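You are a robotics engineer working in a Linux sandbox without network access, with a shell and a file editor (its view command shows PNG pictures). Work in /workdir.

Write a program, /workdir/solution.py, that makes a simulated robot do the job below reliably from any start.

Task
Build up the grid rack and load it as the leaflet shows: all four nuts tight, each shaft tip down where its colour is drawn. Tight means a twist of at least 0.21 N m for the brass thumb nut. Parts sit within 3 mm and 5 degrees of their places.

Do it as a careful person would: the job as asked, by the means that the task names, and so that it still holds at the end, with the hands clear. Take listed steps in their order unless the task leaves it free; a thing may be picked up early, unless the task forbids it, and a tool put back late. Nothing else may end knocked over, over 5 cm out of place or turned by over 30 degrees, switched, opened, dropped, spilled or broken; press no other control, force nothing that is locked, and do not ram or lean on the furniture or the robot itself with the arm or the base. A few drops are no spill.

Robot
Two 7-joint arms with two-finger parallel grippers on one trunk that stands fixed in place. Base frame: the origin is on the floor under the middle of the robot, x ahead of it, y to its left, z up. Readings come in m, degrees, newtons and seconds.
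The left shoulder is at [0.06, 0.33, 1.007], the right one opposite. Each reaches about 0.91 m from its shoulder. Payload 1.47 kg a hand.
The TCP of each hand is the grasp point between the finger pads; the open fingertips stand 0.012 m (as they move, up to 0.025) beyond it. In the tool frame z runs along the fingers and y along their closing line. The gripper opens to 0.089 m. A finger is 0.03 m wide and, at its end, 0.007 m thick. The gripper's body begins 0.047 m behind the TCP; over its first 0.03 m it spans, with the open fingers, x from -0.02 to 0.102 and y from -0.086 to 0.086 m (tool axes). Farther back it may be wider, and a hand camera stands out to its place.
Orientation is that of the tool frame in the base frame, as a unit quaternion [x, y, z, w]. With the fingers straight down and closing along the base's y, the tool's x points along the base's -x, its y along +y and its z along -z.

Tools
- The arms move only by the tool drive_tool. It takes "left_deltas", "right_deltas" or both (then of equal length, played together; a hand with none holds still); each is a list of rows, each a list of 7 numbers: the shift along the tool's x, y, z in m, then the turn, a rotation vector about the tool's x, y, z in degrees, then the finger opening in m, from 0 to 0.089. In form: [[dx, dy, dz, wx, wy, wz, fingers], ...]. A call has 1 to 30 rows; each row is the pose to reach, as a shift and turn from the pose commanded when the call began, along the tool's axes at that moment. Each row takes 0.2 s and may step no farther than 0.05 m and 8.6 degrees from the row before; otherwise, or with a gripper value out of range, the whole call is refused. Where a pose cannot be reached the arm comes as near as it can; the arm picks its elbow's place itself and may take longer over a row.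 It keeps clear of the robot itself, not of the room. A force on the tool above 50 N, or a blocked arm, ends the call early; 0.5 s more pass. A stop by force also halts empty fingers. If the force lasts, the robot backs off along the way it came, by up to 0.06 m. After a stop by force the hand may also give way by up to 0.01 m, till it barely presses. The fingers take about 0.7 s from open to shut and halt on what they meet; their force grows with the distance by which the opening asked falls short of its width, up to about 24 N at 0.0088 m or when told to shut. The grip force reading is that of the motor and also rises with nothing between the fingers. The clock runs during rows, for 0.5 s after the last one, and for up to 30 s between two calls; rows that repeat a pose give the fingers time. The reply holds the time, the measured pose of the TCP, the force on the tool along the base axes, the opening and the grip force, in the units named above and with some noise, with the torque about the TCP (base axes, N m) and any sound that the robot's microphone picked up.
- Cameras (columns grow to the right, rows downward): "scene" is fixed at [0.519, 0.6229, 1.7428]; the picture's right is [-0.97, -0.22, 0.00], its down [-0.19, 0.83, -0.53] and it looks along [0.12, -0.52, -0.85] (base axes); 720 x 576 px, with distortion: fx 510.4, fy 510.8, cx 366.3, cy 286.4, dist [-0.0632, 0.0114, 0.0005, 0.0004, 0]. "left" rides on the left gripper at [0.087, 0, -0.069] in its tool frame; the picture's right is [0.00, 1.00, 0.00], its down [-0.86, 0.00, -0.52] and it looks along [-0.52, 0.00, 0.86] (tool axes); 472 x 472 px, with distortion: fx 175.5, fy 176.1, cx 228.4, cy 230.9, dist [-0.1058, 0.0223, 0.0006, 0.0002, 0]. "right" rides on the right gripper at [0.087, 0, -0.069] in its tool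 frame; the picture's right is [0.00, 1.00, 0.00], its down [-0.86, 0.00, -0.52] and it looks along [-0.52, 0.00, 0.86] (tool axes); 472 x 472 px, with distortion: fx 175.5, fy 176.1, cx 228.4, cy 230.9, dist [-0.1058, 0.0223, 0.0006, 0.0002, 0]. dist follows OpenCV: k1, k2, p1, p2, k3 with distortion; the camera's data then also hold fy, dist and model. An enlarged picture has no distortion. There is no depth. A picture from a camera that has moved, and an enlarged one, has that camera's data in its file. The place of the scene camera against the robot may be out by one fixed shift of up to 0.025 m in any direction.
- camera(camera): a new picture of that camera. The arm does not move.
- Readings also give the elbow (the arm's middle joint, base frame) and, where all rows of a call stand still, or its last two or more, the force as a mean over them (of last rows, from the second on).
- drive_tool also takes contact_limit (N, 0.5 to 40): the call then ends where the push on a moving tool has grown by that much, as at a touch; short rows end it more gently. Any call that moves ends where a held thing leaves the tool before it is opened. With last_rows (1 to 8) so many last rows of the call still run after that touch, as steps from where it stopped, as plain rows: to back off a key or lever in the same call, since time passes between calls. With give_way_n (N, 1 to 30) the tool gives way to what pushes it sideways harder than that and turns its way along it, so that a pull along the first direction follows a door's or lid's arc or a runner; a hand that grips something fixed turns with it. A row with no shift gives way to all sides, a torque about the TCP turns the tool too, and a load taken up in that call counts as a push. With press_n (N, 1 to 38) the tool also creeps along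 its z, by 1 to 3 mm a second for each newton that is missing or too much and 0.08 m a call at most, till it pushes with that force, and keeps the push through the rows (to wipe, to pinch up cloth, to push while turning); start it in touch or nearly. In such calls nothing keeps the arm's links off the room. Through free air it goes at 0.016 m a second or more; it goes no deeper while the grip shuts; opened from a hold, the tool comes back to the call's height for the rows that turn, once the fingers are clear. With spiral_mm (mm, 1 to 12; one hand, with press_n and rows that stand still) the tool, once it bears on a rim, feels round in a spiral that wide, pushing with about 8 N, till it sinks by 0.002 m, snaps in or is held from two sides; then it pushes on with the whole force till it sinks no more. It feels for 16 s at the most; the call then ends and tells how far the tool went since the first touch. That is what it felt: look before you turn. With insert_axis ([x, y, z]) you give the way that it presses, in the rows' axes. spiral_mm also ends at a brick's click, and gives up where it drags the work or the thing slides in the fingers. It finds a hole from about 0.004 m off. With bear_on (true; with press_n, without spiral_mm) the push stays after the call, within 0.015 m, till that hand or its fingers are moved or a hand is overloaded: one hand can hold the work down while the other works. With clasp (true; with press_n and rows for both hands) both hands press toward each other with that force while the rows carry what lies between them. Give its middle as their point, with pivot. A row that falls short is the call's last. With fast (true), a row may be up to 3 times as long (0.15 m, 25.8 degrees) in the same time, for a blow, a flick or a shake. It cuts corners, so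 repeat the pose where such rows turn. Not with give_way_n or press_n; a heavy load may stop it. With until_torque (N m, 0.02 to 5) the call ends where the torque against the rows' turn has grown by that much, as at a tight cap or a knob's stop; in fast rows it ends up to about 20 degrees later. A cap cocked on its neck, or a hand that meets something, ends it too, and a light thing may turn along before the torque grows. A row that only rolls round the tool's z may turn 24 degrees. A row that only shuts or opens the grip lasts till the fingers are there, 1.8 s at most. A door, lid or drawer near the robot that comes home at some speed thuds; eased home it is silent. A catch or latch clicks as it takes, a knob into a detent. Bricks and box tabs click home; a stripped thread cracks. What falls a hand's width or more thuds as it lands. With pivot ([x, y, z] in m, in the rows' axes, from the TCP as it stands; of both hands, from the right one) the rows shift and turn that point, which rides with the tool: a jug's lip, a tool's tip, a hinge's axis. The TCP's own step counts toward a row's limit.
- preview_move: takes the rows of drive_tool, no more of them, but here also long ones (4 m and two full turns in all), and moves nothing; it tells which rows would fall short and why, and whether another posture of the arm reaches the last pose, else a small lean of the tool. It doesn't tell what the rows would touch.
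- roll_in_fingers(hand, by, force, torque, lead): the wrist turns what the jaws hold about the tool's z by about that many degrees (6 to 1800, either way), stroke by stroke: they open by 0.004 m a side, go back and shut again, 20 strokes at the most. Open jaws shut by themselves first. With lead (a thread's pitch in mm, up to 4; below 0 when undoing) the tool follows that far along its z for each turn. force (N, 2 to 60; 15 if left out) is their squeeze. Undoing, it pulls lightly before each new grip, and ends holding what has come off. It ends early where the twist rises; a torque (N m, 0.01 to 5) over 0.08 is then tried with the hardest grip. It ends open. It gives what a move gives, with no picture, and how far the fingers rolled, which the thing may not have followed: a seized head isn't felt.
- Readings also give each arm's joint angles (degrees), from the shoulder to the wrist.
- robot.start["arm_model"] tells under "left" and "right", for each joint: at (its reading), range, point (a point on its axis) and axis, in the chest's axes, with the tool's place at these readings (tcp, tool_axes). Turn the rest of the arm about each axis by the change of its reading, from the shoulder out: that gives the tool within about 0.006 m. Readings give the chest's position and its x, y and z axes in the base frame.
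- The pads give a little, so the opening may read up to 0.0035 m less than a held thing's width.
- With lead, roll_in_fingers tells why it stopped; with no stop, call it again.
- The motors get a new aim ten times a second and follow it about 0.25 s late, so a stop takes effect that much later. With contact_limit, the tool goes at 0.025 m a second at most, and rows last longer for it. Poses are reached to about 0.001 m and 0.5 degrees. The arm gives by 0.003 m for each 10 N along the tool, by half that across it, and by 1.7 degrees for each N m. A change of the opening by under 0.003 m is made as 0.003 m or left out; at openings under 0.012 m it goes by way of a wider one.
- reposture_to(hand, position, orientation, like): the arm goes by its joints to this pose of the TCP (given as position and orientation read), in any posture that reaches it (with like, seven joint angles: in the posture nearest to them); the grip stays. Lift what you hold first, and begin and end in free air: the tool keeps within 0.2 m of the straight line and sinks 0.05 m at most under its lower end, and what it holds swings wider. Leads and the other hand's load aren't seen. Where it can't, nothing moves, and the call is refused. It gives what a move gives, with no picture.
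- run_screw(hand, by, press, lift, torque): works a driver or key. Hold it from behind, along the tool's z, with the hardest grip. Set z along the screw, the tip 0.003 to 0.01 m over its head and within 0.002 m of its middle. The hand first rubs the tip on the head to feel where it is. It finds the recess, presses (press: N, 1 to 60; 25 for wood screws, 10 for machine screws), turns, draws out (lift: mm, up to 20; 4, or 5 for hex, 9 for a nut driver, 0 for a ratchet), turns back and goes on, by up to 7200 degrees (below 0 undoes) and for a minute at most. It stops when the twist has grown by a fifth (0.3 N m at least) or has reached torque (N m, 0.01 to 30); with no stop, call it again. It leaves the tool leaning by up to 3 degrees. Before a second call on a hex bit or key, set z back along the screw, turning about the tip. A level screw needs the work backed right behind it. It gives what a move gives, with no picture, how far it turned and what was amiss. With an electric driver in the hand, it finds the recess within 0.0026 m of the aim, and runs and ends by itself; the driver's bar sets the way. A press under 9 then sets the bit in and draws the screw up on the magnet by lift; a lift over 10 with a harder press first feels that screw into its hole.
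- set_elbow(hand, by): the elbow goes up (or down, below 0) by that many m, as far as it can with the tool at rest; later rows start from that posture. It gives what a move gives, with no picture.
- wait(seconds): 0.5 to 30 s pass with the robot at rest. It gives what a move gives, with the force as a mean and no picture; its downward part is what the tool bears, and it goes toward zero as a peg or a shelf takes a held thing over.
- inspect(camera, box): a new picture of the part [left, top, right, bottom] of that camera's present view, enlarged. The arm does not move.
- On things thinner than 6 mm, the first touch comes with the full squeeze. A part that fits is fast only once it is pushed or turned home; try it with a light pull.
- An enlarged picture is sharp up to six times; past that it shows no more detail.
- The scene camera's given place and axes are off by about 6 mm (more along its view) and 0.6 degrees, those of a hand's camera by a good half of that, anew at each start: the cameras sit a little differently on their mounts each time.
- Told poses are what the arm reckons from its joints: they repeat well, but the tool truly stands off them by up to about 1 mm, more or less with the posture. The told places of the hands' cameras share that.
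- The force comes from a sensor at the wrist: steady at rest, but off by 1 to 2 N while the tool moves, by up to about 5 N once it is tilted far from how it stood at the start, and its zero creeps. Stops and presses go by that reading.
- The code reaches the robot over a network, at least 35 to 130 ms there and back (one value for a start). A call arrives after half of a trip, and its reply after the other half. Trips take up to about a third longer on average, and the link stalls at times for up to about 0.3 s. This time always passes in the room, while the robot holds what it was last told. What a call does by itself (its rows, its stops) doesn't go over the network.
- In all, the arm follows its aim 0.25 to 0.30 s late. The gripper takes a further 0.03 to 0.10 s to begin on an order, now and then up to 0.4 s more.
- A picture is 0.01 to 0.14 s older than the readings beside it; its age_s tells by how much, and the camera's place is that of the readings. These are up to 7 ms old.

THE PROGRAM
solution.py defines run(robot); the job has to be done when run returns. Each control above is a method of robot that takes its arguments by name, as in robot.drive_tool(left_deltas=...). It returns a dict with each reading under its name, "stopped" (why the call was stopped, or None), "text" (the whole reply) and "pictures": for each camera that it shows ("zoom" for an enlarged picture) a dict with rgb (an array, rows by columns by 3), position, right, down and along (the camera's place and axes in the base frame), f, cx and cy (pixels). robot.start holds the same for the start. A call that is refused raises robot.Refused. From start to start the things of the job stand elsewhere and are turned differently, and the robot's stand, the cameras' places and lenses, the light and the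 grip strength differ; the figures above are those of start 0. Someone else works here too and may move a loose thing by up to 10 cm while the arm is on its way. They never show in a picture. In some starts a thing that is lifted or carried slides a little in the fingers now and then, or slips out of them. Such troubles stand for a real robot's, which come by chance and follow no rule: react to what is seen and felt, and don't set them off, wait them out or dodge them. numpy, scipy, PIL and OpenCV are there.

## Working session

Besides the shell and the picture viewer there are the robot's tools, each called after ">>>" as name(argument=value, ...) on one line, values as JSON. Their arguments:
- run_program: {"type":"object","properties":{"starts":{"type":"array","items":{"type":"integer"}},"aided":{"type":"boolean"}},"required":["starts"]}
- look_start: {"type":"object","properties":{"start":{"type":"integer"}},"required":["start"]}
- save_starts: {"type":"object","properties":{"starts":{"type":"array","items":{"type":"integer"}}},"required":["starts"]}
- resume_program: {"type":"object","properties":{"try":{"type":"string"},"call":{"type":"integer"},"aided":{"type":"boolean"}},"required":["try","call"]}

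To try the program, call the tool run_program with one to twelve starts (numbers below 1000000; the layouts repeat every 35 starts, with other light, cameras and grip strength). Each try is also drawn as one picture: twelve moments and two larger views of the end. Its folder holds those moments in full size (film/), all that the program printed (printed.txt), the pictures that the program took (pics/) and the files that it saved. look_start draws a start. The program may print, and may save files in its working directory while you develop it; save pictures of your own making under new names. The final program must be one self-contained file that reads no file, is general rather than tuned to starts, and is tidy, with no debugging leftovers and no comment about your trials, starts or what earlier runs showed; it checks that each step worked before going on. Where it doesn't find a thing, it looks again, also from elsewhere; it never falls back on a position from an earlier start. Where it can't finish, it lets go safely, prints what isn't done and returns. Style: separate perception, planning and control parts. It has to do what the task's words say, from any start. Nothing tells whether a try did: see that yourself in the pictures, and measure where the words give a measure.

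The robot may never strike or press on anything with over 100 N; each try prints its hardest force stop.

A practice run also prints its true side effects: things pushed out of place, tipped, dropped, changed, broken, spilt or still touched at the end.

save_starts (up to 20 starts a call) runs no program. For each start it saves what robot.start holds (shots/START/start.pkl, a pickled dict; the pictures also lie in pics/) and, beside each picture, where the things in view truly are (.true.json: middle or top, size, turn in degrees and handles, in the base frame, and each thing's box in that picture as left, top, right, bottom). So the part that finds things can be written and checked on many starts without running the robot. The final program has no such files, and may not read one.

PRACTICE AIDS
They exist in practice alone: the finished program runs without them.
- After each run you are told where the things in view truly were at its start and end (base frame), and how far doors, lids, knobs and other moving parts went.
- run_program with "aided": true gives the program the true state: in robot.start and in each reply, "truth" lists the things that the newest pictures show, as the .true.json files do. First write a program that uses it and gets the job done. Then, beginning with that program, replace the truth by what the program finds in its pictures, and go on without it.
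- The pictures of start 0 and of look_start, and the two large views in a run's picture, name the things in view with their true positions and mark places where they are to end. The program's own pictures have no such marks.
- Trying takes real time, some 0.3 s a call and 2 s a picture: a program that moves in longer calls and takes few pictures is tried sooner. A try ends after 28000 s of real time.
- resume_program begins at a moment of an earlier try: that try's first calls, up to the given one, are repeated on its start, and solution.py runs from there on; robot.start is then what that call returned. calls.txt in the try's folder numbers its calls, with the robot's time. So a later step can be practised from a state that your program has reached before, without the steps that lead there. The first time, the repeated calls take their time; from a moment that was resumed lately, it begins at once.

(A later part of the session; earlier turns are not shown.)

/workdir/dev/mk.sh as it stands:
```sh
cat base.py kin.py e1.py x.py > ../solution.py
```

```bash
cd /workdir && wc -l src/*.py && cat src/mk.sh && cat src/a_head.py
```

```text
   208 src/a_head.py
   562 src/b_see.py
   650 src/c_plan.py
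   217 src/d_control.py
   627 src/e_job.py
  2264 total
cd /workdir/src
if [ -n "$1" ]; then cat [a-f]_*.py ../dev/dbg.py ../dev/$1 > ../solution.py; else cat [a-f]_*.py > ../solution.py; fi
python3 -m py_compile ../solution.py
"""Builds the grid rack and loads it as the leaflet shows.

The file has four parts: perception (pictures to places), planning (places to
tool poses and arm postures), control (poses to robot calls) and the job.
Lengths are in metres, angles in degrees, forces in newtons.
"""
import contextlib
import copy
import itertools
from collections import namedtuple
from dataclasses import dataclass

import cv2
import numpy as np
from scipy.ndimage import maximum_filter1d
from scipy.optimize import least_squares
from scipy.sparse import csr_matrix
from scipy.sparse.csgraph import dijkstra
from scipy.spatial import cKDTree
from scipy.spatial.transform import Rotation

# ---------------------------------------------------------------------------
# Sizes of the parts. The rack's frame has its origin in the middle of the
# lower plate's top face, x toward the back row and y to the left.
# ---------------------------------------------------------------------------
PLATE_HALF = (0.090, 0.135)
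PLATE_THICKNESS = 0.003
PLATE_STAND_HEIGHT = 0.022
CELLS = [(i * 0.0413, j * 0.0792) for i in (1, -1) for j in (-1, 0, 1)]
CORNERS = [(i * 0.074, j * 0.119) for i in (1, -1) for j in (-1, 1)]
SQUARE_HALF = 0.0143
CELL_RADIUS = 0.0223
CORNER_HOLE_RADIUS = 0.0052
NEST_HALF = (0.100, 0.165)
NEST_DEPTH = 0.037
TABLE_DEPTH = 0.040
TABLE_FRONT = -0.22
STUD_RADIUS = 0.004
STUD_TOP_RADIUS = 0.0032
STUD_HEIGHT = 0.126
SPACER_RADIUS = 0.0113
SPACER_MOUTH_RADIUS = 0.0055
SPACER_BORE_RADIUS = 0.0045
SPACER_LENGTH = 0.106
SPACER_STAND_HEIGHT = 0.006
DECK_HEIGHT = SPACER_LENGTH + PLATE_THICKNESS
NUT_RADIUS = 0.014
NUT_BORE_RADIUS = 0.0049
NUT_DISC = 0.0085
NUT_BOSS_RADIUS = 0.0075
NUT_HEIGHT = 0.015
SHAFT_LENGTH = 0.180
HEAD_RADIUS = 0.022
HEAD_LENGTH = 0.049
BODY_RADIUS = 0.016
# A part's frame has its origin in the middle of its top face and z pointing out of it.
# A round stretch is given by two depths under that face and a radius.
SHAFT_CAP = (0.0, 0.0073, 0.0222)
SHAFT_WAIST = (0.010, 0.025, 0.0196)
SHAFT_BAND = (0.028, 0.039, 0.0222)
SHAFT_BODY = (0.060, 0.095, 0.0158)
SHAFT_TIP = (0.154, 0.180, 0.007)
# The leaflet's board leans back; its view from above is drawn to scale.
LEAFLET_SLANT = 60.0
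LEAFLET_HALF = (0.152, 0.212)
LEAFLET_MIDDLE_FROM_MAP = (0.087, 0.151)
MAP_HEIGHT = 0.060
MAP_SCALE = 0.277

# The hand, in the tool frame.
FINGER_HALF_WIDTH = 0.015
FINGER_THICKNESS = 0.007
FULL_OPENING = 0.089
CAMERA_IN_TOOL = np.array([0.087, 0.0, -0.069])

SIDES = ("left", "right")
UP = np.array([0.0, 0.0, 1.0])

Pose = namedtuple("Pose", "p R")
Kind = namedtuple("Kind", "name colour length stretches")

PLATE = Kind("grid plate", "steel", PLATE_THICKNESS, ())
SPACER = Kind("spacer", "steel", SPACER_LENGTH, ((0.0, SPACER_LENGTH, SPACER_RADIUS),))
NUT = Kind("nut", "brass", NUT_HEIGHT, ((0.0, NUT_DISC, NUT_RADIUS), (NUT_DISC, NUT_HEIGHT, NUT_BOSS_RADIUS)))
SHAFTS = {colour: Kind(f"{colour} shaft", colour, SHAFT_LENGTH,
                       ((0.0, 0.060, HEAD_RADIUS), SHAFT_BODY, (0.095, 0.154, 0.013), SHAFT_TIP))
          for colour in ("red", "blue")}


@dataclass(eq=False)
class Part:
    kind: Kind
    pose: Pose

    @property
    def middle(self):
        return at(self.pose, 0, 0, -self.kind.length / 2)

    @property
    def lean(self):
        return np.degrees(np.arccos(np.clip(self.pose.R[2, 2], -1, 1)))

    def reversed(self):
        """The same part with its other end taken for the top."""
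        return Part(self.kind, pointing(at(self.pose, 0, 0, -self.kind.length), -self.pose.R[:, 2]))


class Failure(Exception):
    """A step could not be done."""


def unit(vector):
    vector = np.asarray(vector, float)
    return vector / np.linalg.norm(vector)


def rotation(axis, degrees):
    return Rotation.from_rotvec(unit(axis) * np.radians(degrees)).as_matrix()


def heading(vector):
    return np.degrees(np.arctan2(vector[1], vector[0]))


def level(yaw):
    """The level unit vector with this heading."""
    return np.array([np.cos(np.radians(yaw)), np.sin(np.radians(yaw)), 0.0])


def wrapped(degrees, period=360.0):
    return (degrees + period / 2) % period - period / 2


def angle_between(first, second):
    return np.degrees(Rotation.from_matrix(first.T @ second).magnitude())


def upright(position, yaw):
    return Pose(np.asarray(position, float), rotation(UP, yaw))


def pointing(position, axis):
    """The frame with this z axis and a level y axis."""
    lean = np.degrees(np.arctan2(np.hypot(axis[0], axis[1]), axis[2]))
    return Pose(np.asarray(position, float), rotation(UP, heading(axis)) @ rotation([0, 1, 0], lean))


def at(frame, x, y, z=0.0):
    """A point of a frame, in base coordinates."""
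    return frame.p + frame.R @ np.array([x, y, z])


def shifted(pose, shift):
    return Pose(pose.p + shift, pose.R)


def turned(pose, centre, axis, degrees):
    turn = rotation(axis, degrees)
    return Pose(centre + turn @ (pose.p - centre), turn @ pose.R)


def nudged(pose, change):
    """A pose after a shift and a rotation vector (radians) in its own axes."""
    return Pose(pose.p + pose.R @ change[:3], pose.R @ cv2.Rodrigues(np.array(change[3:6], float))[0])


def compose(first, second):
    return Pose(first.p + second.p @ first.R.T, first.R @ second.R)


def inverse(pose):
    return Pose(-pose.R.T @ pose.p, pose.R.T)


def stacked(poses):
    """Many poses as one, for the functions that work on many at once."""
    return Pose(np.array([pose.p for pose in poses]), np.array([pose.R for pose in poses]))


def among(many, index):
    return Pose(many.p[index], many.R[index])


def blend(start, end, share):
    turn = Rotation.from_matrix(start.R.T @ end.R).as_rotvec()
    return Pose(start.p + (end.p - start.p) * share, start.R @ Rotation.from_rotvec(turn * share).as_matrix())


def between(start, end, step, angle):
    """Poses that lead from start to end in even steps, without the start."""
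    count = max(1, np.linalg.norm(end.p - start.p) / step, angle_between(start.R, end.R) / angle)
    return [blend(start, end, share) for share in np.linspace(0, 1, int(np.ceil(count)) + 1)[1:]]


def along(poses, step, angle):
    """The way through the poses in even steps, without the first pose."""
    return [pose for a, b in zip(poses, poses[1:]) for pose in between(a, b, step, angle)]


def nearest_on(way, pose):
    """The pose on a way that lies nearest to the given one."""
    vectors = np.array([[*each.p, *0.1 * each.R.ravel()] for each in (*way, pose)])
    spans, offsets = np.diff(vectors[:-1], axis=0), vectors[-1] - vectors[:-2]
    shares = np.clip((spans * offsets).sum(1) / ((spans ** 2).sum(1) + 1e-12), 0, 1)
    k = np.linalg.norm(offsets - spans * shares[:, None], axis=1).argmin()
    return blend(way[k], way[k + 1], shares[k])
```

```bash
cd /workdir && cat src/b_see.py
```

```text
# ---------------------------------------------------------------------------
# Perception
# ---------------------------------------------------------------------------
# Hue, its spread, the least and the most saturation, and the least brightness.
COLOURS = {"red": (355, 16, 0.5, 1, 0.13), "blue": (222, 20, 0.45, 1, 0.13), "orange": (23, 10, 0.55, 1, 0.13),
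           "brass": (48, 13, 0.33, 1, 0.13), "steel": (0, 180, 0, 0.17, 0.3)}


def colour_mask(rgb, name):
    hue, spread, least, most, brightness = COLOURS[name]
    h, s, v = cv2.split(cv2.cvtColor(np.nan_to_num(rgb).astype(np.float32) / 255, cv2.COLOR_RGB2HSV))
    return (np.abs(wrapped(h - hue)) <= spread) & (s >= least) & (s <= most) & (v > brightness)


class View:
    """A picture with its camera's place and colour cast corrected, and the spheres that block its sight."""

    def __init__(self, picture, mount=np.zeros(6), cast=1.0, blockers=None):
        self.rgb = (picture["rgb"] / cast).astype(np.float32)
        axes = np.array([picture["right"], picture["down"], picture["along"]], float).T
        self.told = Pose(np.array(picture["position"], float), Rotation.from_matrix(axes).as_matrix())
        self.focal = np.array([picture["f"], picture.get("fy", picture["f"])], float)
        self.centre = np.array([picture["cx"], picture["cy"]], float) - 0.5
        self.lens = np.array(picture.get("dist", np.zeros(5)), float)
        self.size = np.array(self.rgb.shape[1::-1])
        self.blockers = blockers
        self.pose = nudged(self.told, mount)

    def project(self, points):
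        local = (points - self.pose.p) @ self.pose.R
        depth = np.maximum(local[..., 2], 1e-3)
        x, y = local[..., 0] / depth, local[..., 1] / depth
        k1, k2, p1, p2, k3 = self.lens
        r2 = np.minimum(x * x + y * y, 6.0)
        radial = 1 + r2 * (k1 + r2 * (k2 + r2 * k3))
        return np.stack([x * radial + 2 * p1 * x * y + p2 * (r2 + 2 * x * x),
                         y * radial + 2 * p2 * x * y + p1 * (r2 + 2 * y * y)], -1) * self.focal + self.centre

    def rays(self, pixels):
        flat = cv2.undistortPoints(((pixels - self.centre) / self.focal)[:, None], np.eye(3), self.lens)[:, 0]
        return np.column_stack([flat, np.ones(len(flat))]) @ self.pose.R.T

    def at_height(self, pixels, height):
        """Where the pixels' lines of sight meet level planes."""
        rays = self.rays(pixels)
        return self.pose.p + rays * ((height - self.pose.p[2]) / np.minimum(rays[:, 2], -1e-3))[:, None]

    def scale(self, points):
        """Pixels to the metre at these points."""
        return self.focal[0] / np.maximum((points - self.pose.p) @ self.pose.R[:, 2], 1e-3)

    def shows(self, points):
        pixels = self.project(points)
        inside = ((pixels > 2) & (pixels < self.size - 3)).all(-1)
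        sight, centres = points - self.pose.p, self.blockers[:, :3] - self.pose.p
        share = np.clip(sight @ centres.T / (sight ** 2).sum(1, keepdims=True), 0, 1)
        miss = np.linalg.norm(share[:, :, None] * sight[:, None] - centres, axis=2)
        return inside & (miss > self.blockers[:, 3]).all(1)

    def sample(self, pixels):
        pixels = pixels.astype(np.float32)
        return cv2.remap(self.rgb, pixels[..., 0], pixels[..., 1], cv2.INTER_LINEAR, borderValue=(np.nan,) * 3)

    def only(self, colour):
        """The same view with nothing in it but one colour."""
        view = copy.copy(self)
        view.rgb = cv2.GaussianBlur(np.dstack([colour_mask(self.rgb, colour)] * 3) * np.float32(255), (0, 0), 0.8)
        return view

    def within(self, frame):
        """The same view in the coordinates of another frame."""
        view = copy.copy(self)
        view.pose = compose(inverse(frame), self.pose)
        return view

    def colours(self, points):
        return self.sample(self.project(points)[None])

    def share_of(self, colour, points):
        """Which part of the points that the view shows has this colour."""
        shown = self.shows(points)
        return colour_mask(self.colours(points), colour)[0][shown].sum() / max(1, shown.sum())

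    def from_above(self, centre, half, step):
        """The level plane round centre, redrawn with x down the rows, and each cell's point."""
        x, y = (np.arange(-round(h / step), round(h / step) + 1) * step for h in half)
        points = centre + np.stack(np.meshgrid(x, y, [0.0], indexing="ij"), -1)[:, :, 0]
        return self.sample(self.project(points)), points


# An outline is an array of rows: a point of an edge, and the direction along that edge.
def ring(radius, centre=(0.0, 0.0), z=0.0, count=36):
    turn = np.arange(count) * 2 * np.pi / count
    outward = np.column_stack([np.cos(turn), np.sin(turn), np.zeros(count)])
    return np.hstack([outward * radius + [*centre, z], np.cross(UP, outward)])


def rectangle(half, centre=(0.0, 0.0), counts=(6, 6)):
    rows = []
    for sign in (-1, 1):
        rows += [[x * half[0], sign * half[1], 0, -sign, 0, 0] for x in np.linspace(-0.8, 0.8, counts[0])]
        rows += [[sign * half[0], y * half[1], 0, 0, sign, 0] for y in np.linspace(-0.8, 0.8, counts[1])]
    return np.array(rows) + [*centre, 0, 0, 0, 0]


def hole(outline):
    return outline * [1, 1, 1, -1, -1, -1]


RACK_OUTLINE = np.vstack([rectangle(PLATE_HALF, counts=(20, 20))]
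                         + [hole(rectangle([SQUARE_HALF] * 2, cell)) for cell in CELLS])
PLATE_OUTLINE = np.vstack([rectangle(PLATE_HALF, counts=(24, 24))] + [hole(ring(CELL_RADIUS, cell)) for cell in CELLS]
                          + [hole(ring(CORNER_HOLE_RADIUS, corner, count=16)) for corner in CORNERS])
STUD_OUTLINE = ring(STUD_TOP_RADIUS)
BORE_OUTLINE = ring(SPACER_BORE_RADIUS)
SPACER_OUTLINE = np.vstack([ring(SPACER_RADIUS - 0.0003), ring(SPACER_MOUTH_RADIUS)])
NUT_OUTLINE = np.vstack([ring(NUT_RADIUS - 0.0002), ring(NUT_BORE_RADIUS, count=24)])
CAP_OUTLINE = ring(HEAD_RADIUS, z=-0.003, count=60)
LYING_SPACER_OUTLINE = rectangle((SPACER_LENGTH / 2, SPACER_RADIUS), counts=(24, 6))
NEST_POINTS = rectangle(np.array(NEST_HALF) - 0.004, counts=(12, 12))[:, :3] - UP * NEST_DEPTH


def placed(pose, points):
    return pose.p + points[:, :3] @ pose.R.T


def edge_field(image):
    """Each cell's edge direction with its angle doubled; strong edges have length one."""
    dx, dy = (np.nan_to_num(cv2.Sobel(image, cv2.CV_32F, *order)) / 8 for order in ((0, 1), (1, 0)))
    xx, yy, xy = (cv2.GaussianBlur(part.sum(2), (0, 0), 0.7) for part in (dx * dx, dy * dy, dx * dy))
    return np.dstack([xx - yy, 2 * xy]) / (xx + yy + 40)[..., None]


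def matches(view, outline, centre, half, step, rises=(0.0,), yaws=(0.0,), least=0.3):
    """Upright poses near centre at which the view shows the outline, as (score, pose), best first."""
    reach = int(np.linalg.norm(outline[:, :2], axis=1).max() / step) + 2
    templates = []
    for yaw in yaws:
        cells = np.round(placed(upright([0, 0, 0], yaw), outline)[:, :2] / step).astype(int) + reach
        doubled = 2 * (np.arctan2(outline[:, 4], outline[:, 3]) + np.radians(yaw + 90))
        template = np.zeros((2 * reach + 1, 2 * reach + 1, 2), np.float32)
        np.add.at(template, tuple(cells.T), np.column_stack([np.cos(doubled), np.sin(doubled)]) / len(outline))
        templates.append(template)
    found = []
    for rise in rises:
        image, points = view.from_above(centre + UP * rise, np.array(half) + reach * step, step)
        field = edge_field(image)
        scores = np.array([cv2.matchTemplate(field, template, cv2.TM_CCORR) for template in templates])
        best = scores.max(0)
        peaks = (best > least) & (best == cv2.dilate(best, np.ones((reach, reach), np.uint8)))
        found += [(best[i, j], upright(points[i + reach, j + reach], yaws[scores[:, i, j].argmax()]))
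                  for i, j in zip(*np.nonzero(peaks))]
    return sorted(found, key=lambda match: -match[0])


Edges = namedtuple("Edges", "view points pixels normals sought")


def find_edges(view, outline, pose, reach):
    """The strongest edge within reach across each point of the outline that the view shows."""
    outline = outline[view.shows(placed(pose, outline))]
    if not len(outline):
        return Edges(view, outline[:, :3], np.zeros((0, 2)), np.zeros((0, 2)), 0)
    points = placed(pose, outline)
    pixels = view.project(points)
    tangents = view.project(points + outline[:, 3:] @ pose.R.T * 1e-4) - pixels
    normals = tangents[:, ::-1] * [1, -1] / (np.linalg.norm(tangents, axis=1, keepdims=True) + 1e-9)
    span = max(3.0, reach * np.median(view.scale(points)))
    offsets = np.linspace(-span, span, 2 * int(span * 1.5) + 1)
    profiles = view.sample(pixels[:, None] + normals[:, None] * offsets[:, None])
    slopes = cv2.GaussianBlur(profiles[:, 2:] - profiles[:, :-2], (7, 1), 1.2) / (offsets[2] - offsets[0])
    strength = np.nan_to_num(np.linalg.norm(slopes, axis=2))
    peak = (np.sqrt(strength) * (1 - 0.4 * (offsets[1:-1] / span) ** 2)).argmax(1)
    top = strength[np.arange(len(peak)), peak]
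    weight = np.maximum(0, strength - 0.6 * top[:, None]) * (np.abs(np.arange(len(offsets) - 2) - peak[:, None]) < 5)
    shift = weight @ offsets[1:-1] / (weight.sum(1) + 1e-9)
    good = (top > 3.0) & (peak > 0) & (peak < len(offsets) - 3)
    return Edges(view, outline[good, :3], (pixels + normals * shift[:, None])[good], normals[good], len(outline))


def edge_misses(edges, pose):
    """How far, in metres, the outline at this pose lies from the edges."""
    points = placed(pose, edges.points)
    return ((edges.view.project(points) - edges.pixels) * edges.normals).sum(1) / edges.view.scale(points)


def agreement(found, pose):
    """Which part of the points sought lies on an edge."""
    hits = sum((np.abs(edge_misses(edges, pose)) < 0.0003 + 0.7 / edges.view.scale(pose.p)).sum() for edges in found)
    return hits / max(20, sum(edges.sought for edges in found))


def fit(views, outline, guess, freedom, reach):
    """The pose at which the outline best lies on the views' edges, and how well it does.

    freedom holds how far each of the six coordinates may be off the guess (metres and
    degrees in the thing's own axes). The outline may be a function of view and pose."""
    freedom = np.array([*freedom[:3], *np.radians(freedom[3:])])
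    free = np.eye(6)[freedom > 0] * freedom
    change = np.zeros(len(free))
    for span in np.geomspace(reach, 0.0008, 5):
        pose = nudged(guess, change @ free)
        found = [find_edges(view, outline(view, pose) if callable(outline) else outline, pose, span) for view in views]

        def misses(trial):
            moved = nudged(guess, trial @ free)
            return np.concatenate([edge_misses(edges, moved) * 4 / span for edges in found] + [0.3 * trial])

        change = least_squares(misses, change, bounds=(-1, 1), loss="cauchy", xtol=1e-4, ftol=1e-4).x
    pose = nudged(guess, change @ free)
    return pose, agreement(found, pose)


def find_rack(view, centre, half, rise, yaws):
    """The rack's frame: the plate with square holes that has the orange base round it."""
    for _, pose in matches(view, RACK_OUTLINE, centre, half, 0.003, np.arange(-rise, rise + 0.001, 0.02), yaws)[:12]:
        if view.share_of("orange", placed(pose, NEST_POINTS)) > 0.2:
            pose, quality = fit([view], RACK_OUTLINE, pose, (0.02, 0.02, 0.04, 0, 0, 5), 0.006)
            if quality > 0.5:
                return pose
    return None


def calibrate(views, rack):
    """One camera's mounting error and the rack's frame from views all round the rack."""
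    change = np.zeros(10)
    spread = np.array([0.004] * 3 + [0.008] * 3 + [0.05] * 3 + [0.1])

    def apply(trial):
        for view in views:
            view.pose = nudged(view.told, trial[:6] * spread[:6])
        return nudged(rack, np.insert(trial[6:] * spread[6:], 3, [0, 0]))

    for span in (0.012, 0.008, 0.005, 0.003, 0.002, 0.0015):
        pose = apply(change)
        found = [find_edges(view, RACK_OUTLINE, pose, span) for view in views]

        def misses(trial):
            moved = apply(trial)
            return np.concatenate([edge_misses(edges, moved) * 4 / span for edges in found] + [0.5 * trial])

        change = least_squares(misses, change, loss="cauchy", xtol=1e-5, ftol=1e-5).x
    pose = apply(change)
    return change[:6] * spread[:6], pose, agreement(found, pose)


def colour_cast(views, rack):
    """How one camera tints what is grey, from the rack's lower plate."""
    spots = placed(rack, np.array([(x, y, 0.0) for x in (-0.07, 0.0, 0.07) for y in (-0.04, 0.04)]))
    colours = np.vstack([view.colours(spots)[0] for view in views])
    return np.nanmedian(colours / (colours.mean(1, keepdims=True) + 1), axis=0)


def blobs(mask, least):
    """The pixels, as columns and rows, of each patch of a mask."""
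    count, labels, stats, _ = cv2.connectedComponentsWithStats(mask.astype(np.uint8))
    return [np.argwhere(labels == k)[:, ::-1].astype(float) for k in range(1, count) if stats[k, 4] >= least]


def find_map(view):
    """The leaflet's view from above: the colours of its discs and their pixels, in the order of CELLS."""
    discs = [(colour, patch.mean(0), len(patch))
             for colour in SHAFTS for patch in blobs(colour_mask(view.rgb, colour), 5)]
    cells = np.array(CELLS)
    ends = np.array([(x, y * 0.15) for x in (-0.05, 0, 0.05) for y in (-1, 1)])
    gaps = (cells[:, None] + cells[None]).reshape(-1, 2) / 2
    gaps = gaps[np.linalg.norm(gaps[:, None] - cells, axis=2).min(1) > 0.03]
    for _, middle, area in discs:
        group = sorted((disc for disc in discs if 0.5 < disc[2] / area < 2), key=lambda disc: np.linalg.norm(disc[1] - middle))[:6]
        if len(group) < 6:
            continue
        sights = view.rays(np.array([disc[1] for disc in group]))
        leftward = unit(np.cross(UP, sights.mean(0)))
        flat = (sights / np.linalg.norm(sights, axis=1, keepdims=True)) @ np.array([np.cross(unit(sights.mean(0)), leftward), leftward]).T
        flat -= flat.mean(0)
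        lengthwise = np.linalg.svd(flat)[2][0]
        lengthwise *= np.sign(lengthwise[1])
        order = np.argsort(-flat @ [lengthwise[1], -lengthwise[0]]).reshape(2, 3)
        order = np.take_along_axis(order, np.argsort((flat @ lengthwise)[order], axis=1), 1).ravel()
        pixels = np.array([group[k][1] for k in order])
        warp = cv2.findHomography(cells, pixels)[0]
        if warp is None:
            continue
        at_cells, at_ends, at_gaps = (cv2.perspectiveTransform(spots[None], warp) for spots in (cells, ends, gaps))
        if (np.abs(at_cells - pixels).max() < 0.2 * np.sqrt(area) + 0.3
                and colour_mask(view.sample(at_ends), "orange").mean() > 0.6
                and not any(colour_mask(view.sample(at_gaps), colour).any() for colour in SHAFTS)):
            return [group[k][0] for k in order], pixels
    return None


def leaflet_frame(view, pixels, table):
    """The middle of the leaflet's board, with x up its slope and y to the left, from the map's discs."""
    rises = np.array(CELLS)[:, 0] * MAP_SCALE * np.sin(np.radians(LEAFLET_SLANT))
    discs = view.at_height(pixels, table + MAP_HEIGHT + rises)
    yaw = heading(np.array(CELLS)[:, 1] @ (discs - discs.mean(0))) - 90
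    chart = Pose(discs.mean(0), rotation(UP, yaw) @ rotation([0, 1, 0], -LEAFLET_SLANT))
    return Pose(at(chart, *LEAFLET_MIDDLE_FROM_MAP), chart.R)


def apart(parts):
    """The parts without those that take up the place of an earlier one."""
    def core(part):
        return at(part.pose, 0, 0, -part.kind.stretches[0][1] / 2)

    kept = []
    for part in parts:
        if all(other.kind != part.kind or np.linalg.norm(core(part) - core(other)) > 1.5 * part.kind.stretches[0][2]
               for other in kept):
            kept.append(part)
    return kept


def locate(view, outline, guess, within, rise=0.0):
    """A level, round face that lies within a distance of the guess, or None; rise is its play in height."""
    step = max(np.linalg.norm(outline[:, :2], axis=1).max() / 20, 1 / view.scale(guess))
    rises = np.linspace(-rise, rise, 2 * int(rise / 0.004) + 1) if rise > 0.004 else [0.0]
    found = matches(view, outline, guess, (within, within), step, rises, least=0.4)
    if not found:
        return None
    return fit([view], outline, found[0][1], (within, within, rise, 0, 0, 0), max(2 * step, 0.001))[0].p


def find_top(view, kind, guess, within, rise=0.0, plugged=False):
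    """The middle of an upright part's top face near the guess, or None; plugged if a stud stands out of it."""
    if kind.colour in SHAFTS:
        return locate(view.only(kind.colour), CAP_OUTLINE, guess, within, rise)
    outline = NUT_OUTLINE if kind == NUT else SPACER_OUTLINE
    top = locate(view, outline[:36] if plugged else outline, guess, within, rise)
    if top is None or (kind == NUT and view.share_of("brass", placed(upright(top, 0.0), ring(0.0095))) < 0.5):
        return None
    return top


def plate_outline(view, pose):
    """The grid plate's edges without those whose wall faces the camera and so shows a second edge."""
    toward = (view.pose.p - pose.p) @ pose.R - PLATE_OUTLINE[:, :3]
    return PLATE_OUTLINE[(toward * np.cross(PLATE_OUTLINE[:, 3:], UP)).sum(1) < 0.08 * toward[:, 2]]


def fit_plate(view, guesses):
    """The frame of the grid plate's top face near the first of the guesses that leads to it, or None."""
    best, least = None, 0.35
    for guess in guesses:
        pose, quality = fit([view], plate_outline, guess, (0.015, 0.015, 0.025, 10, 10, 6), 0.008)
        if quality > least:
            best, least = pose, quality
        if quality > 0.55:
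            break
    return best


def find_plate(view, centre, half, rises, slopes=((0, 0),)):
    """The frame of the grid plate's top face, in planes that slope by these angles about x and y."""
    for about_x, about_y in slopes:
        plane = Pose(centre, rotation([1, 0, 0], about_x) @ rotation([0, 1, 0], about_y))
        found = matches(view.within(plane), PLATE_OUTLINE, np.zeros(3), half, 0.004, rises, np.arange(-90, 90, 4))
        pose = fit_plate(view, [compose(plane, pose) for _, pose in found[:2]])
        if pose is not None:
            return pose
    return None


def find_spacers(view, centre, half):
    """The spacers that stand near centre, with their tops at its height."""
    spacers = []
    for _, pose in matches(view, SPACER_OUTLINE, centre, half, 0.001, least=0.6)[:12]:
        pose, _ = fit([view], SPACER_OUTLINE, pose, (0.005, 0.005, 0, 0, 0, 0), 0.002)
        face, bore = (np.median(view.colours(placed(pose, ring(radius)))[0], axis=0) for radius in (0.0083, 0.0035))
        if face.min() > 0.7 * face.max() and face.min() > 1.5 * bore.max():
            spacers.append(Part(SPACER, pose))
    return apart(spacers)


def find_nuts(view, floor):
    """The nuts that lie flat at the height floor."""
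    nuts = []
    for patch in blobs(colour_mask(view.rgb, "brass"), 12):
        spots = view.at_height(patch, floor + NUT_HEIGHT)
        if 0.015 < np.ptp(spots, axis=0).max() < 0.09:
            for _, pose in matches(view, NUT_OUTLINE, spots.mean(0), np.ptp(spots, axis=0)[:2] / 2, 0.001)[:3]:
                pose, quality = fit([view], NUT_OUTLINE, pose, (0.01, 0.01, 0, 0, 0, 0), 0.005)
                if quality > 0.5 and view.share_of("brass", placed(pose, ring(0.0095))) > 0.6:
                    nuts.append(Part(NUT, pose))
    return apart(nuts)


def sideways(view, pose):
    """In a round part's frame: the camera's place, and unit vectors square to the axis toward it and aside."""
    eye = (view.pose.p - pose.p) @ pose.R
    toward = unit(eye * [1, 1, 0] + [1e-9, 0, 0])
    return eye, toward, np.array([-toward[1], toward[0], 0.0])


def flanks(sight, radius, depths):
    """The two straight borders of a round stretch."""
    eye, toward, aside = sight
    near = min(0.9, radius / (eye @ toward + 1e-9))
    points = radius * (toward * near + np.outer([-1, 1], aside) * np.sqrt(1 - near ** 2))
    points = (points - np.multiply.outer(depths, [UP, UP])).reshape(-1, 3)
    return np.hstack([points, np.tile(UP, (len(points), 1))])


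def arc(sight, radius, depth, span=1.0, count=15):
    """The part of a rim that lies on the camera's side, or with a radius below zero on the far side."""
    _, toward, aside = sight
    turn = np.linspace(-span, span, count)[:, None]
    return np.hstack([(toward * np.cos(turn) + aside * np.sin(turn)) * radius - UP * depth,
                      aside * np.cos(turn) - toward * np.sin(turn)])


def head_outline(view, pose):
    """The borders of the colour on a shaft's cap and band."""
    sight = eye, toward, _ = sideways(view, pose)
    radius = SHAFT_BAND[2]
    rows = [flanks(sight, radius, (0.003, 0.005)), arc(sight, radius, SHAFT_CAP[1])]
    if eye[2] > 0.6 * eye @ toward:
        rows.append(arc(sight, -radius, 0.003, 1.3))
    if abs(eye[2]) < 2 * eye @ toward:
        rows += [flanks(sight, radius, np.linspace(*SHAFT_BAND[:2], 7)[1:-1]),
                 arc(sight, radius, SHAFT_BAND[0]), arc(sight, radius, SHAFT_BAND[1])]
    return np.vstack(rows)


def bush_outline(kind):
    """The outline of a spacer or a nut, as a function of view and pose."""
    _, length, radius = kind.stretches[0]
    top = NUT_OUTLINE if kind == NUT else SPACER_OUTLINE
    bottom = top - [0, 0, kind.length, 0, 0, 0]
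    if kind == NUT:
        bottom = np.vstack([ring(radius, z=-length), ring(NUT_BOSS_RADIUS, z=-kind.length, count=24), bottom[36:]])

    def outline(view, pose):
        sight = eye, toward, _ = sideways(view, pose)
        level_with = eye[2] + np.array([0.0, length])
        rows = [arc(sight, radius, depth, 1.4) for depth, facing in zip((0.0, length), level_with * [1, -1])
                if -3 * eye @ toward < facing <= 0.2 * eye @ toward]
        rows += [face for face, facing in zip((top, bottom), level_with * [1, -1]) if facing > 0.2 * eye @ toward]
        if abs(level_with.mean()) < 3 * eye @ toward:
            rows.append(flanks(sight, radius, np.linspace(0, length, int(length / 0.003) + 3)[1:-1]))
        return np.vstack(rows)

    return outline


def traced(views, kind):
    """The views as a round part is best traced in them, and its outline there."""
    if kind.colour in SHAFTS:
        return [view.only(kind.colour) for view in views], head_outline
    return views, bush_outline(kind)


def likeness(view, part):
    """How well the colours in the view suit a round part, up to one."""
    sight = sideways(view, part.pose)

    def share(colour, top, bottom, radius):
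        points = np.vstack([arc(sight, radius, depth, 0.9, 5) for depth in np.linspace(top, bottom, 7)[1:-1]])
        return colour_mask(view.colours(placed(part.pose, points)), colour).mean()

    if part.kind.colour not in SHAFTS:
        return share(part.kind.colour, *part.kind.stretches[0][:2], 0.6 * part.kind.stretches[0][2])
    band, cap, waist, body = (share(part.kind.colour, *stretch) for stretch in (SHAFT_BAND, SHAFT_CAP, SHAFT_WAIST, SHAFT_BODY))
    return 0.4 * band + 0.3 * cap + 0.15 * (share("steel", *SHAFT_BODY) + share("steel", *SHAFT_TIP)) - waist - body


def refit(view, part):
    """The part where a close view shows it after a small shift, or None."""
    if part.kind == PLATE:
        pose = fit_plate(view, [part.pose])
        return None if pose is None else Part(PLATE, pose)
    if part.lean < 8:
        top = find_top(view, part.kind, part.pose.p, 0.008)
        return None if top is None else Part(part.kind, Pose(top, part.pose.R))
    freedom = (0, 0.01, 0.01, 15, 0, 0) if abs(part.lean - 90) < 45 else (0.008, 0.008, 0, 0, 0, 0)
    pose, quality = fit(*traced([view], part.kind), part.pose, freedom, 0.004)
    return Part(part.kind, pose) if quality > 0.3 else None


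def find_shafts(view, height):
    """The shafts that lie with their axes near this height."""
    found = []
    for kind in SHAFTS.values():
        for patch in blobs(colour_mask(view.rgb, kind.colour), 20):
            spots = view.at_height(patch, height)
            if not 0.03 < np.ptp(spots, axis=0).max() < 0.08:
                continue
            crossing, sight = spots.mean(0), unit(spots.mean(0) - view.pose.p)
            across = heading(np.linalg.svd(spots - crossing, full_matrices=False)[2][0])
            guesses = []
            for axis in [level(across + side + turn) for side in (-90, 90) for turn in range(-30, 31, 10)]:
                parallax = 0.8 * HEAD_RADIUS * (sight @ axis) / np.linalg.norm(np.cross(sight, axis))
                guesses.append(Part(kind, pointing(crossing + axis * (np.mean(SHAFT_BAND[:2]) - parallax), axis)))
            guess = max(guesses, key=lambda shaft: likeness(view, shaft))
            shaft = refit(view, guess) if likeness(view, guess) > 0.3 else None
            if shaft is not None and likeness(view, shaft) > 0.6:
                found.append(shaft)
    return apart(sorted(found, key=lambda shaft: -likeness(view, shaft)))


# A place in a view where a part may lie: points along the line of sight, and the depths
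# under the part's top face at which that line may meet its axis.
Sighting = namedtuple("Sighting", "line depths")


def sightings(view, kind, centre, radius, table):
    """Where a view may show a round part, however it lies."""
    if kind == SPACER:
        floor, half = np.append(centre[:2], table), (radius, radius)
        tops = matches(view, SPACER_OUTLINE, floor, half, 0.001, (0.08, 0.11, 0.145), least=0.5)
        sides = matches(view, LYING_SPACER_OUTLINE, floor, half, 0.002, (0.015, 0.045), np.arange(0, 180, 3), 0.45)
        spots = [(view.project(pose.p), depths) for found, depths in ((tops, (0.0,)), (sides, (SPACER_LENGTH / 2,)))
                 for _, pose in found[:12]]
    else:
        depths = (NUT_HEIGHT / 3,) if kind == NUT else (np.mean(SHAFT_BAND[:2]), np.mean(SHAFT_CAP[:2]))
        patches = sorted(blobs(colour_mask(view.rgb, kind.colour), 20), key=len, reverse=True)
        spots = [(patch.mean(0), depths) for patch in patches
                 if 0.015 < np.ptp(view.at_height(patch, table), axis=0).max() < 0.15]
    heights = table + np.arange(0.003, 0.235, 0.003)
    return [Sighting(view.at_height(np.tile(pixel, (len(heights), 1)), heights), depths) for pixel, depths in spots]


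def directions(count):
    """Unit vectors spread evenly over all sides, with straight up and straight down among them."""
    return [level(137.508 * k) * np.sqrt(1 - z * z) + UP * z for k, z in enumerate(np.linspace(1, -1, count))]


def edge_support(view, centre):
    """A function that tells how well the view's edges follow an outline at a pose, for each of many shifts."""
    shrink = min(1.0, 1 / (0.0011 * view.scale(centre)))
    field = edge_field(cv2.resize(view.rgb, None, fx=shrink, fy=shrink, interpolation=cv2.INTER_AREA))

    def support(outline, pose, shifts):
        points = placed(pose, outline)
        tangents = view.project(points + outline[:, 3:] @ pose.R.T * 1e-4) - view.project(points)
        doubled = -2 * np.arctan2(tangents[:, 1], tangents[:, 0])
        pixels = ((view.project(points + shifts[:, None]) + 0.5) * shrink - 0.5).astype(np.float32)
        edges = cv2.remap(field, pixels[..., 0], pixels[..., 1], cv2.INTER_LINEAR)
        return (edges[..., 0] @ np.cos(doubled) + edges[..., 1] @ np.sin(doubled)) / len(outline)

    return support


def measure(views, kind, sighting, table):
    """The round part, lying in any way, that views from several sides show at a sighting; or None."""
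    tinted, outline = traced(views, kind)
    centre = sighting.line[len(sighting.line) // 5]
    supports = [edge_support(view, centre) for view in tinted]
    seeds = []
    for axis, depth in itertools.product(directions(600 if kind == SPACER else 200), sighting.depths):
        pose = pointing(centre + axis * depth, axis)
        score = sum(support(outline(view, pose), pose, sighting.line - centre) for view, support in zip(tinted, supports))
        score[sighting.line[:, 2] + min(axis[2] * depth, axis[2] * (depth - kind.length)) < table - 0.005] = -np.inf
        seeds.append((score.max(), shifted(pose, sighting.line[score.argmax()] - centre)))
    best, least = None, 0.45
    for _, seed in sorted(seeds, key=lambda seed: -seed[0])[:8]:
        pose, quality = fit(tinted, outline, seed, (0.008, 0.008, 0.012, 20, 20, 0), 0.003)
        part = Part(kind, pointing(pose.p, pose.R[:, 2]))
        if quality > least and max(likeness(view, part) for view in views) > 0.5:
            best, least = part, quality
    return best.reversed() if best is not None and kind == SPACER and best.lean > 90 else best
```

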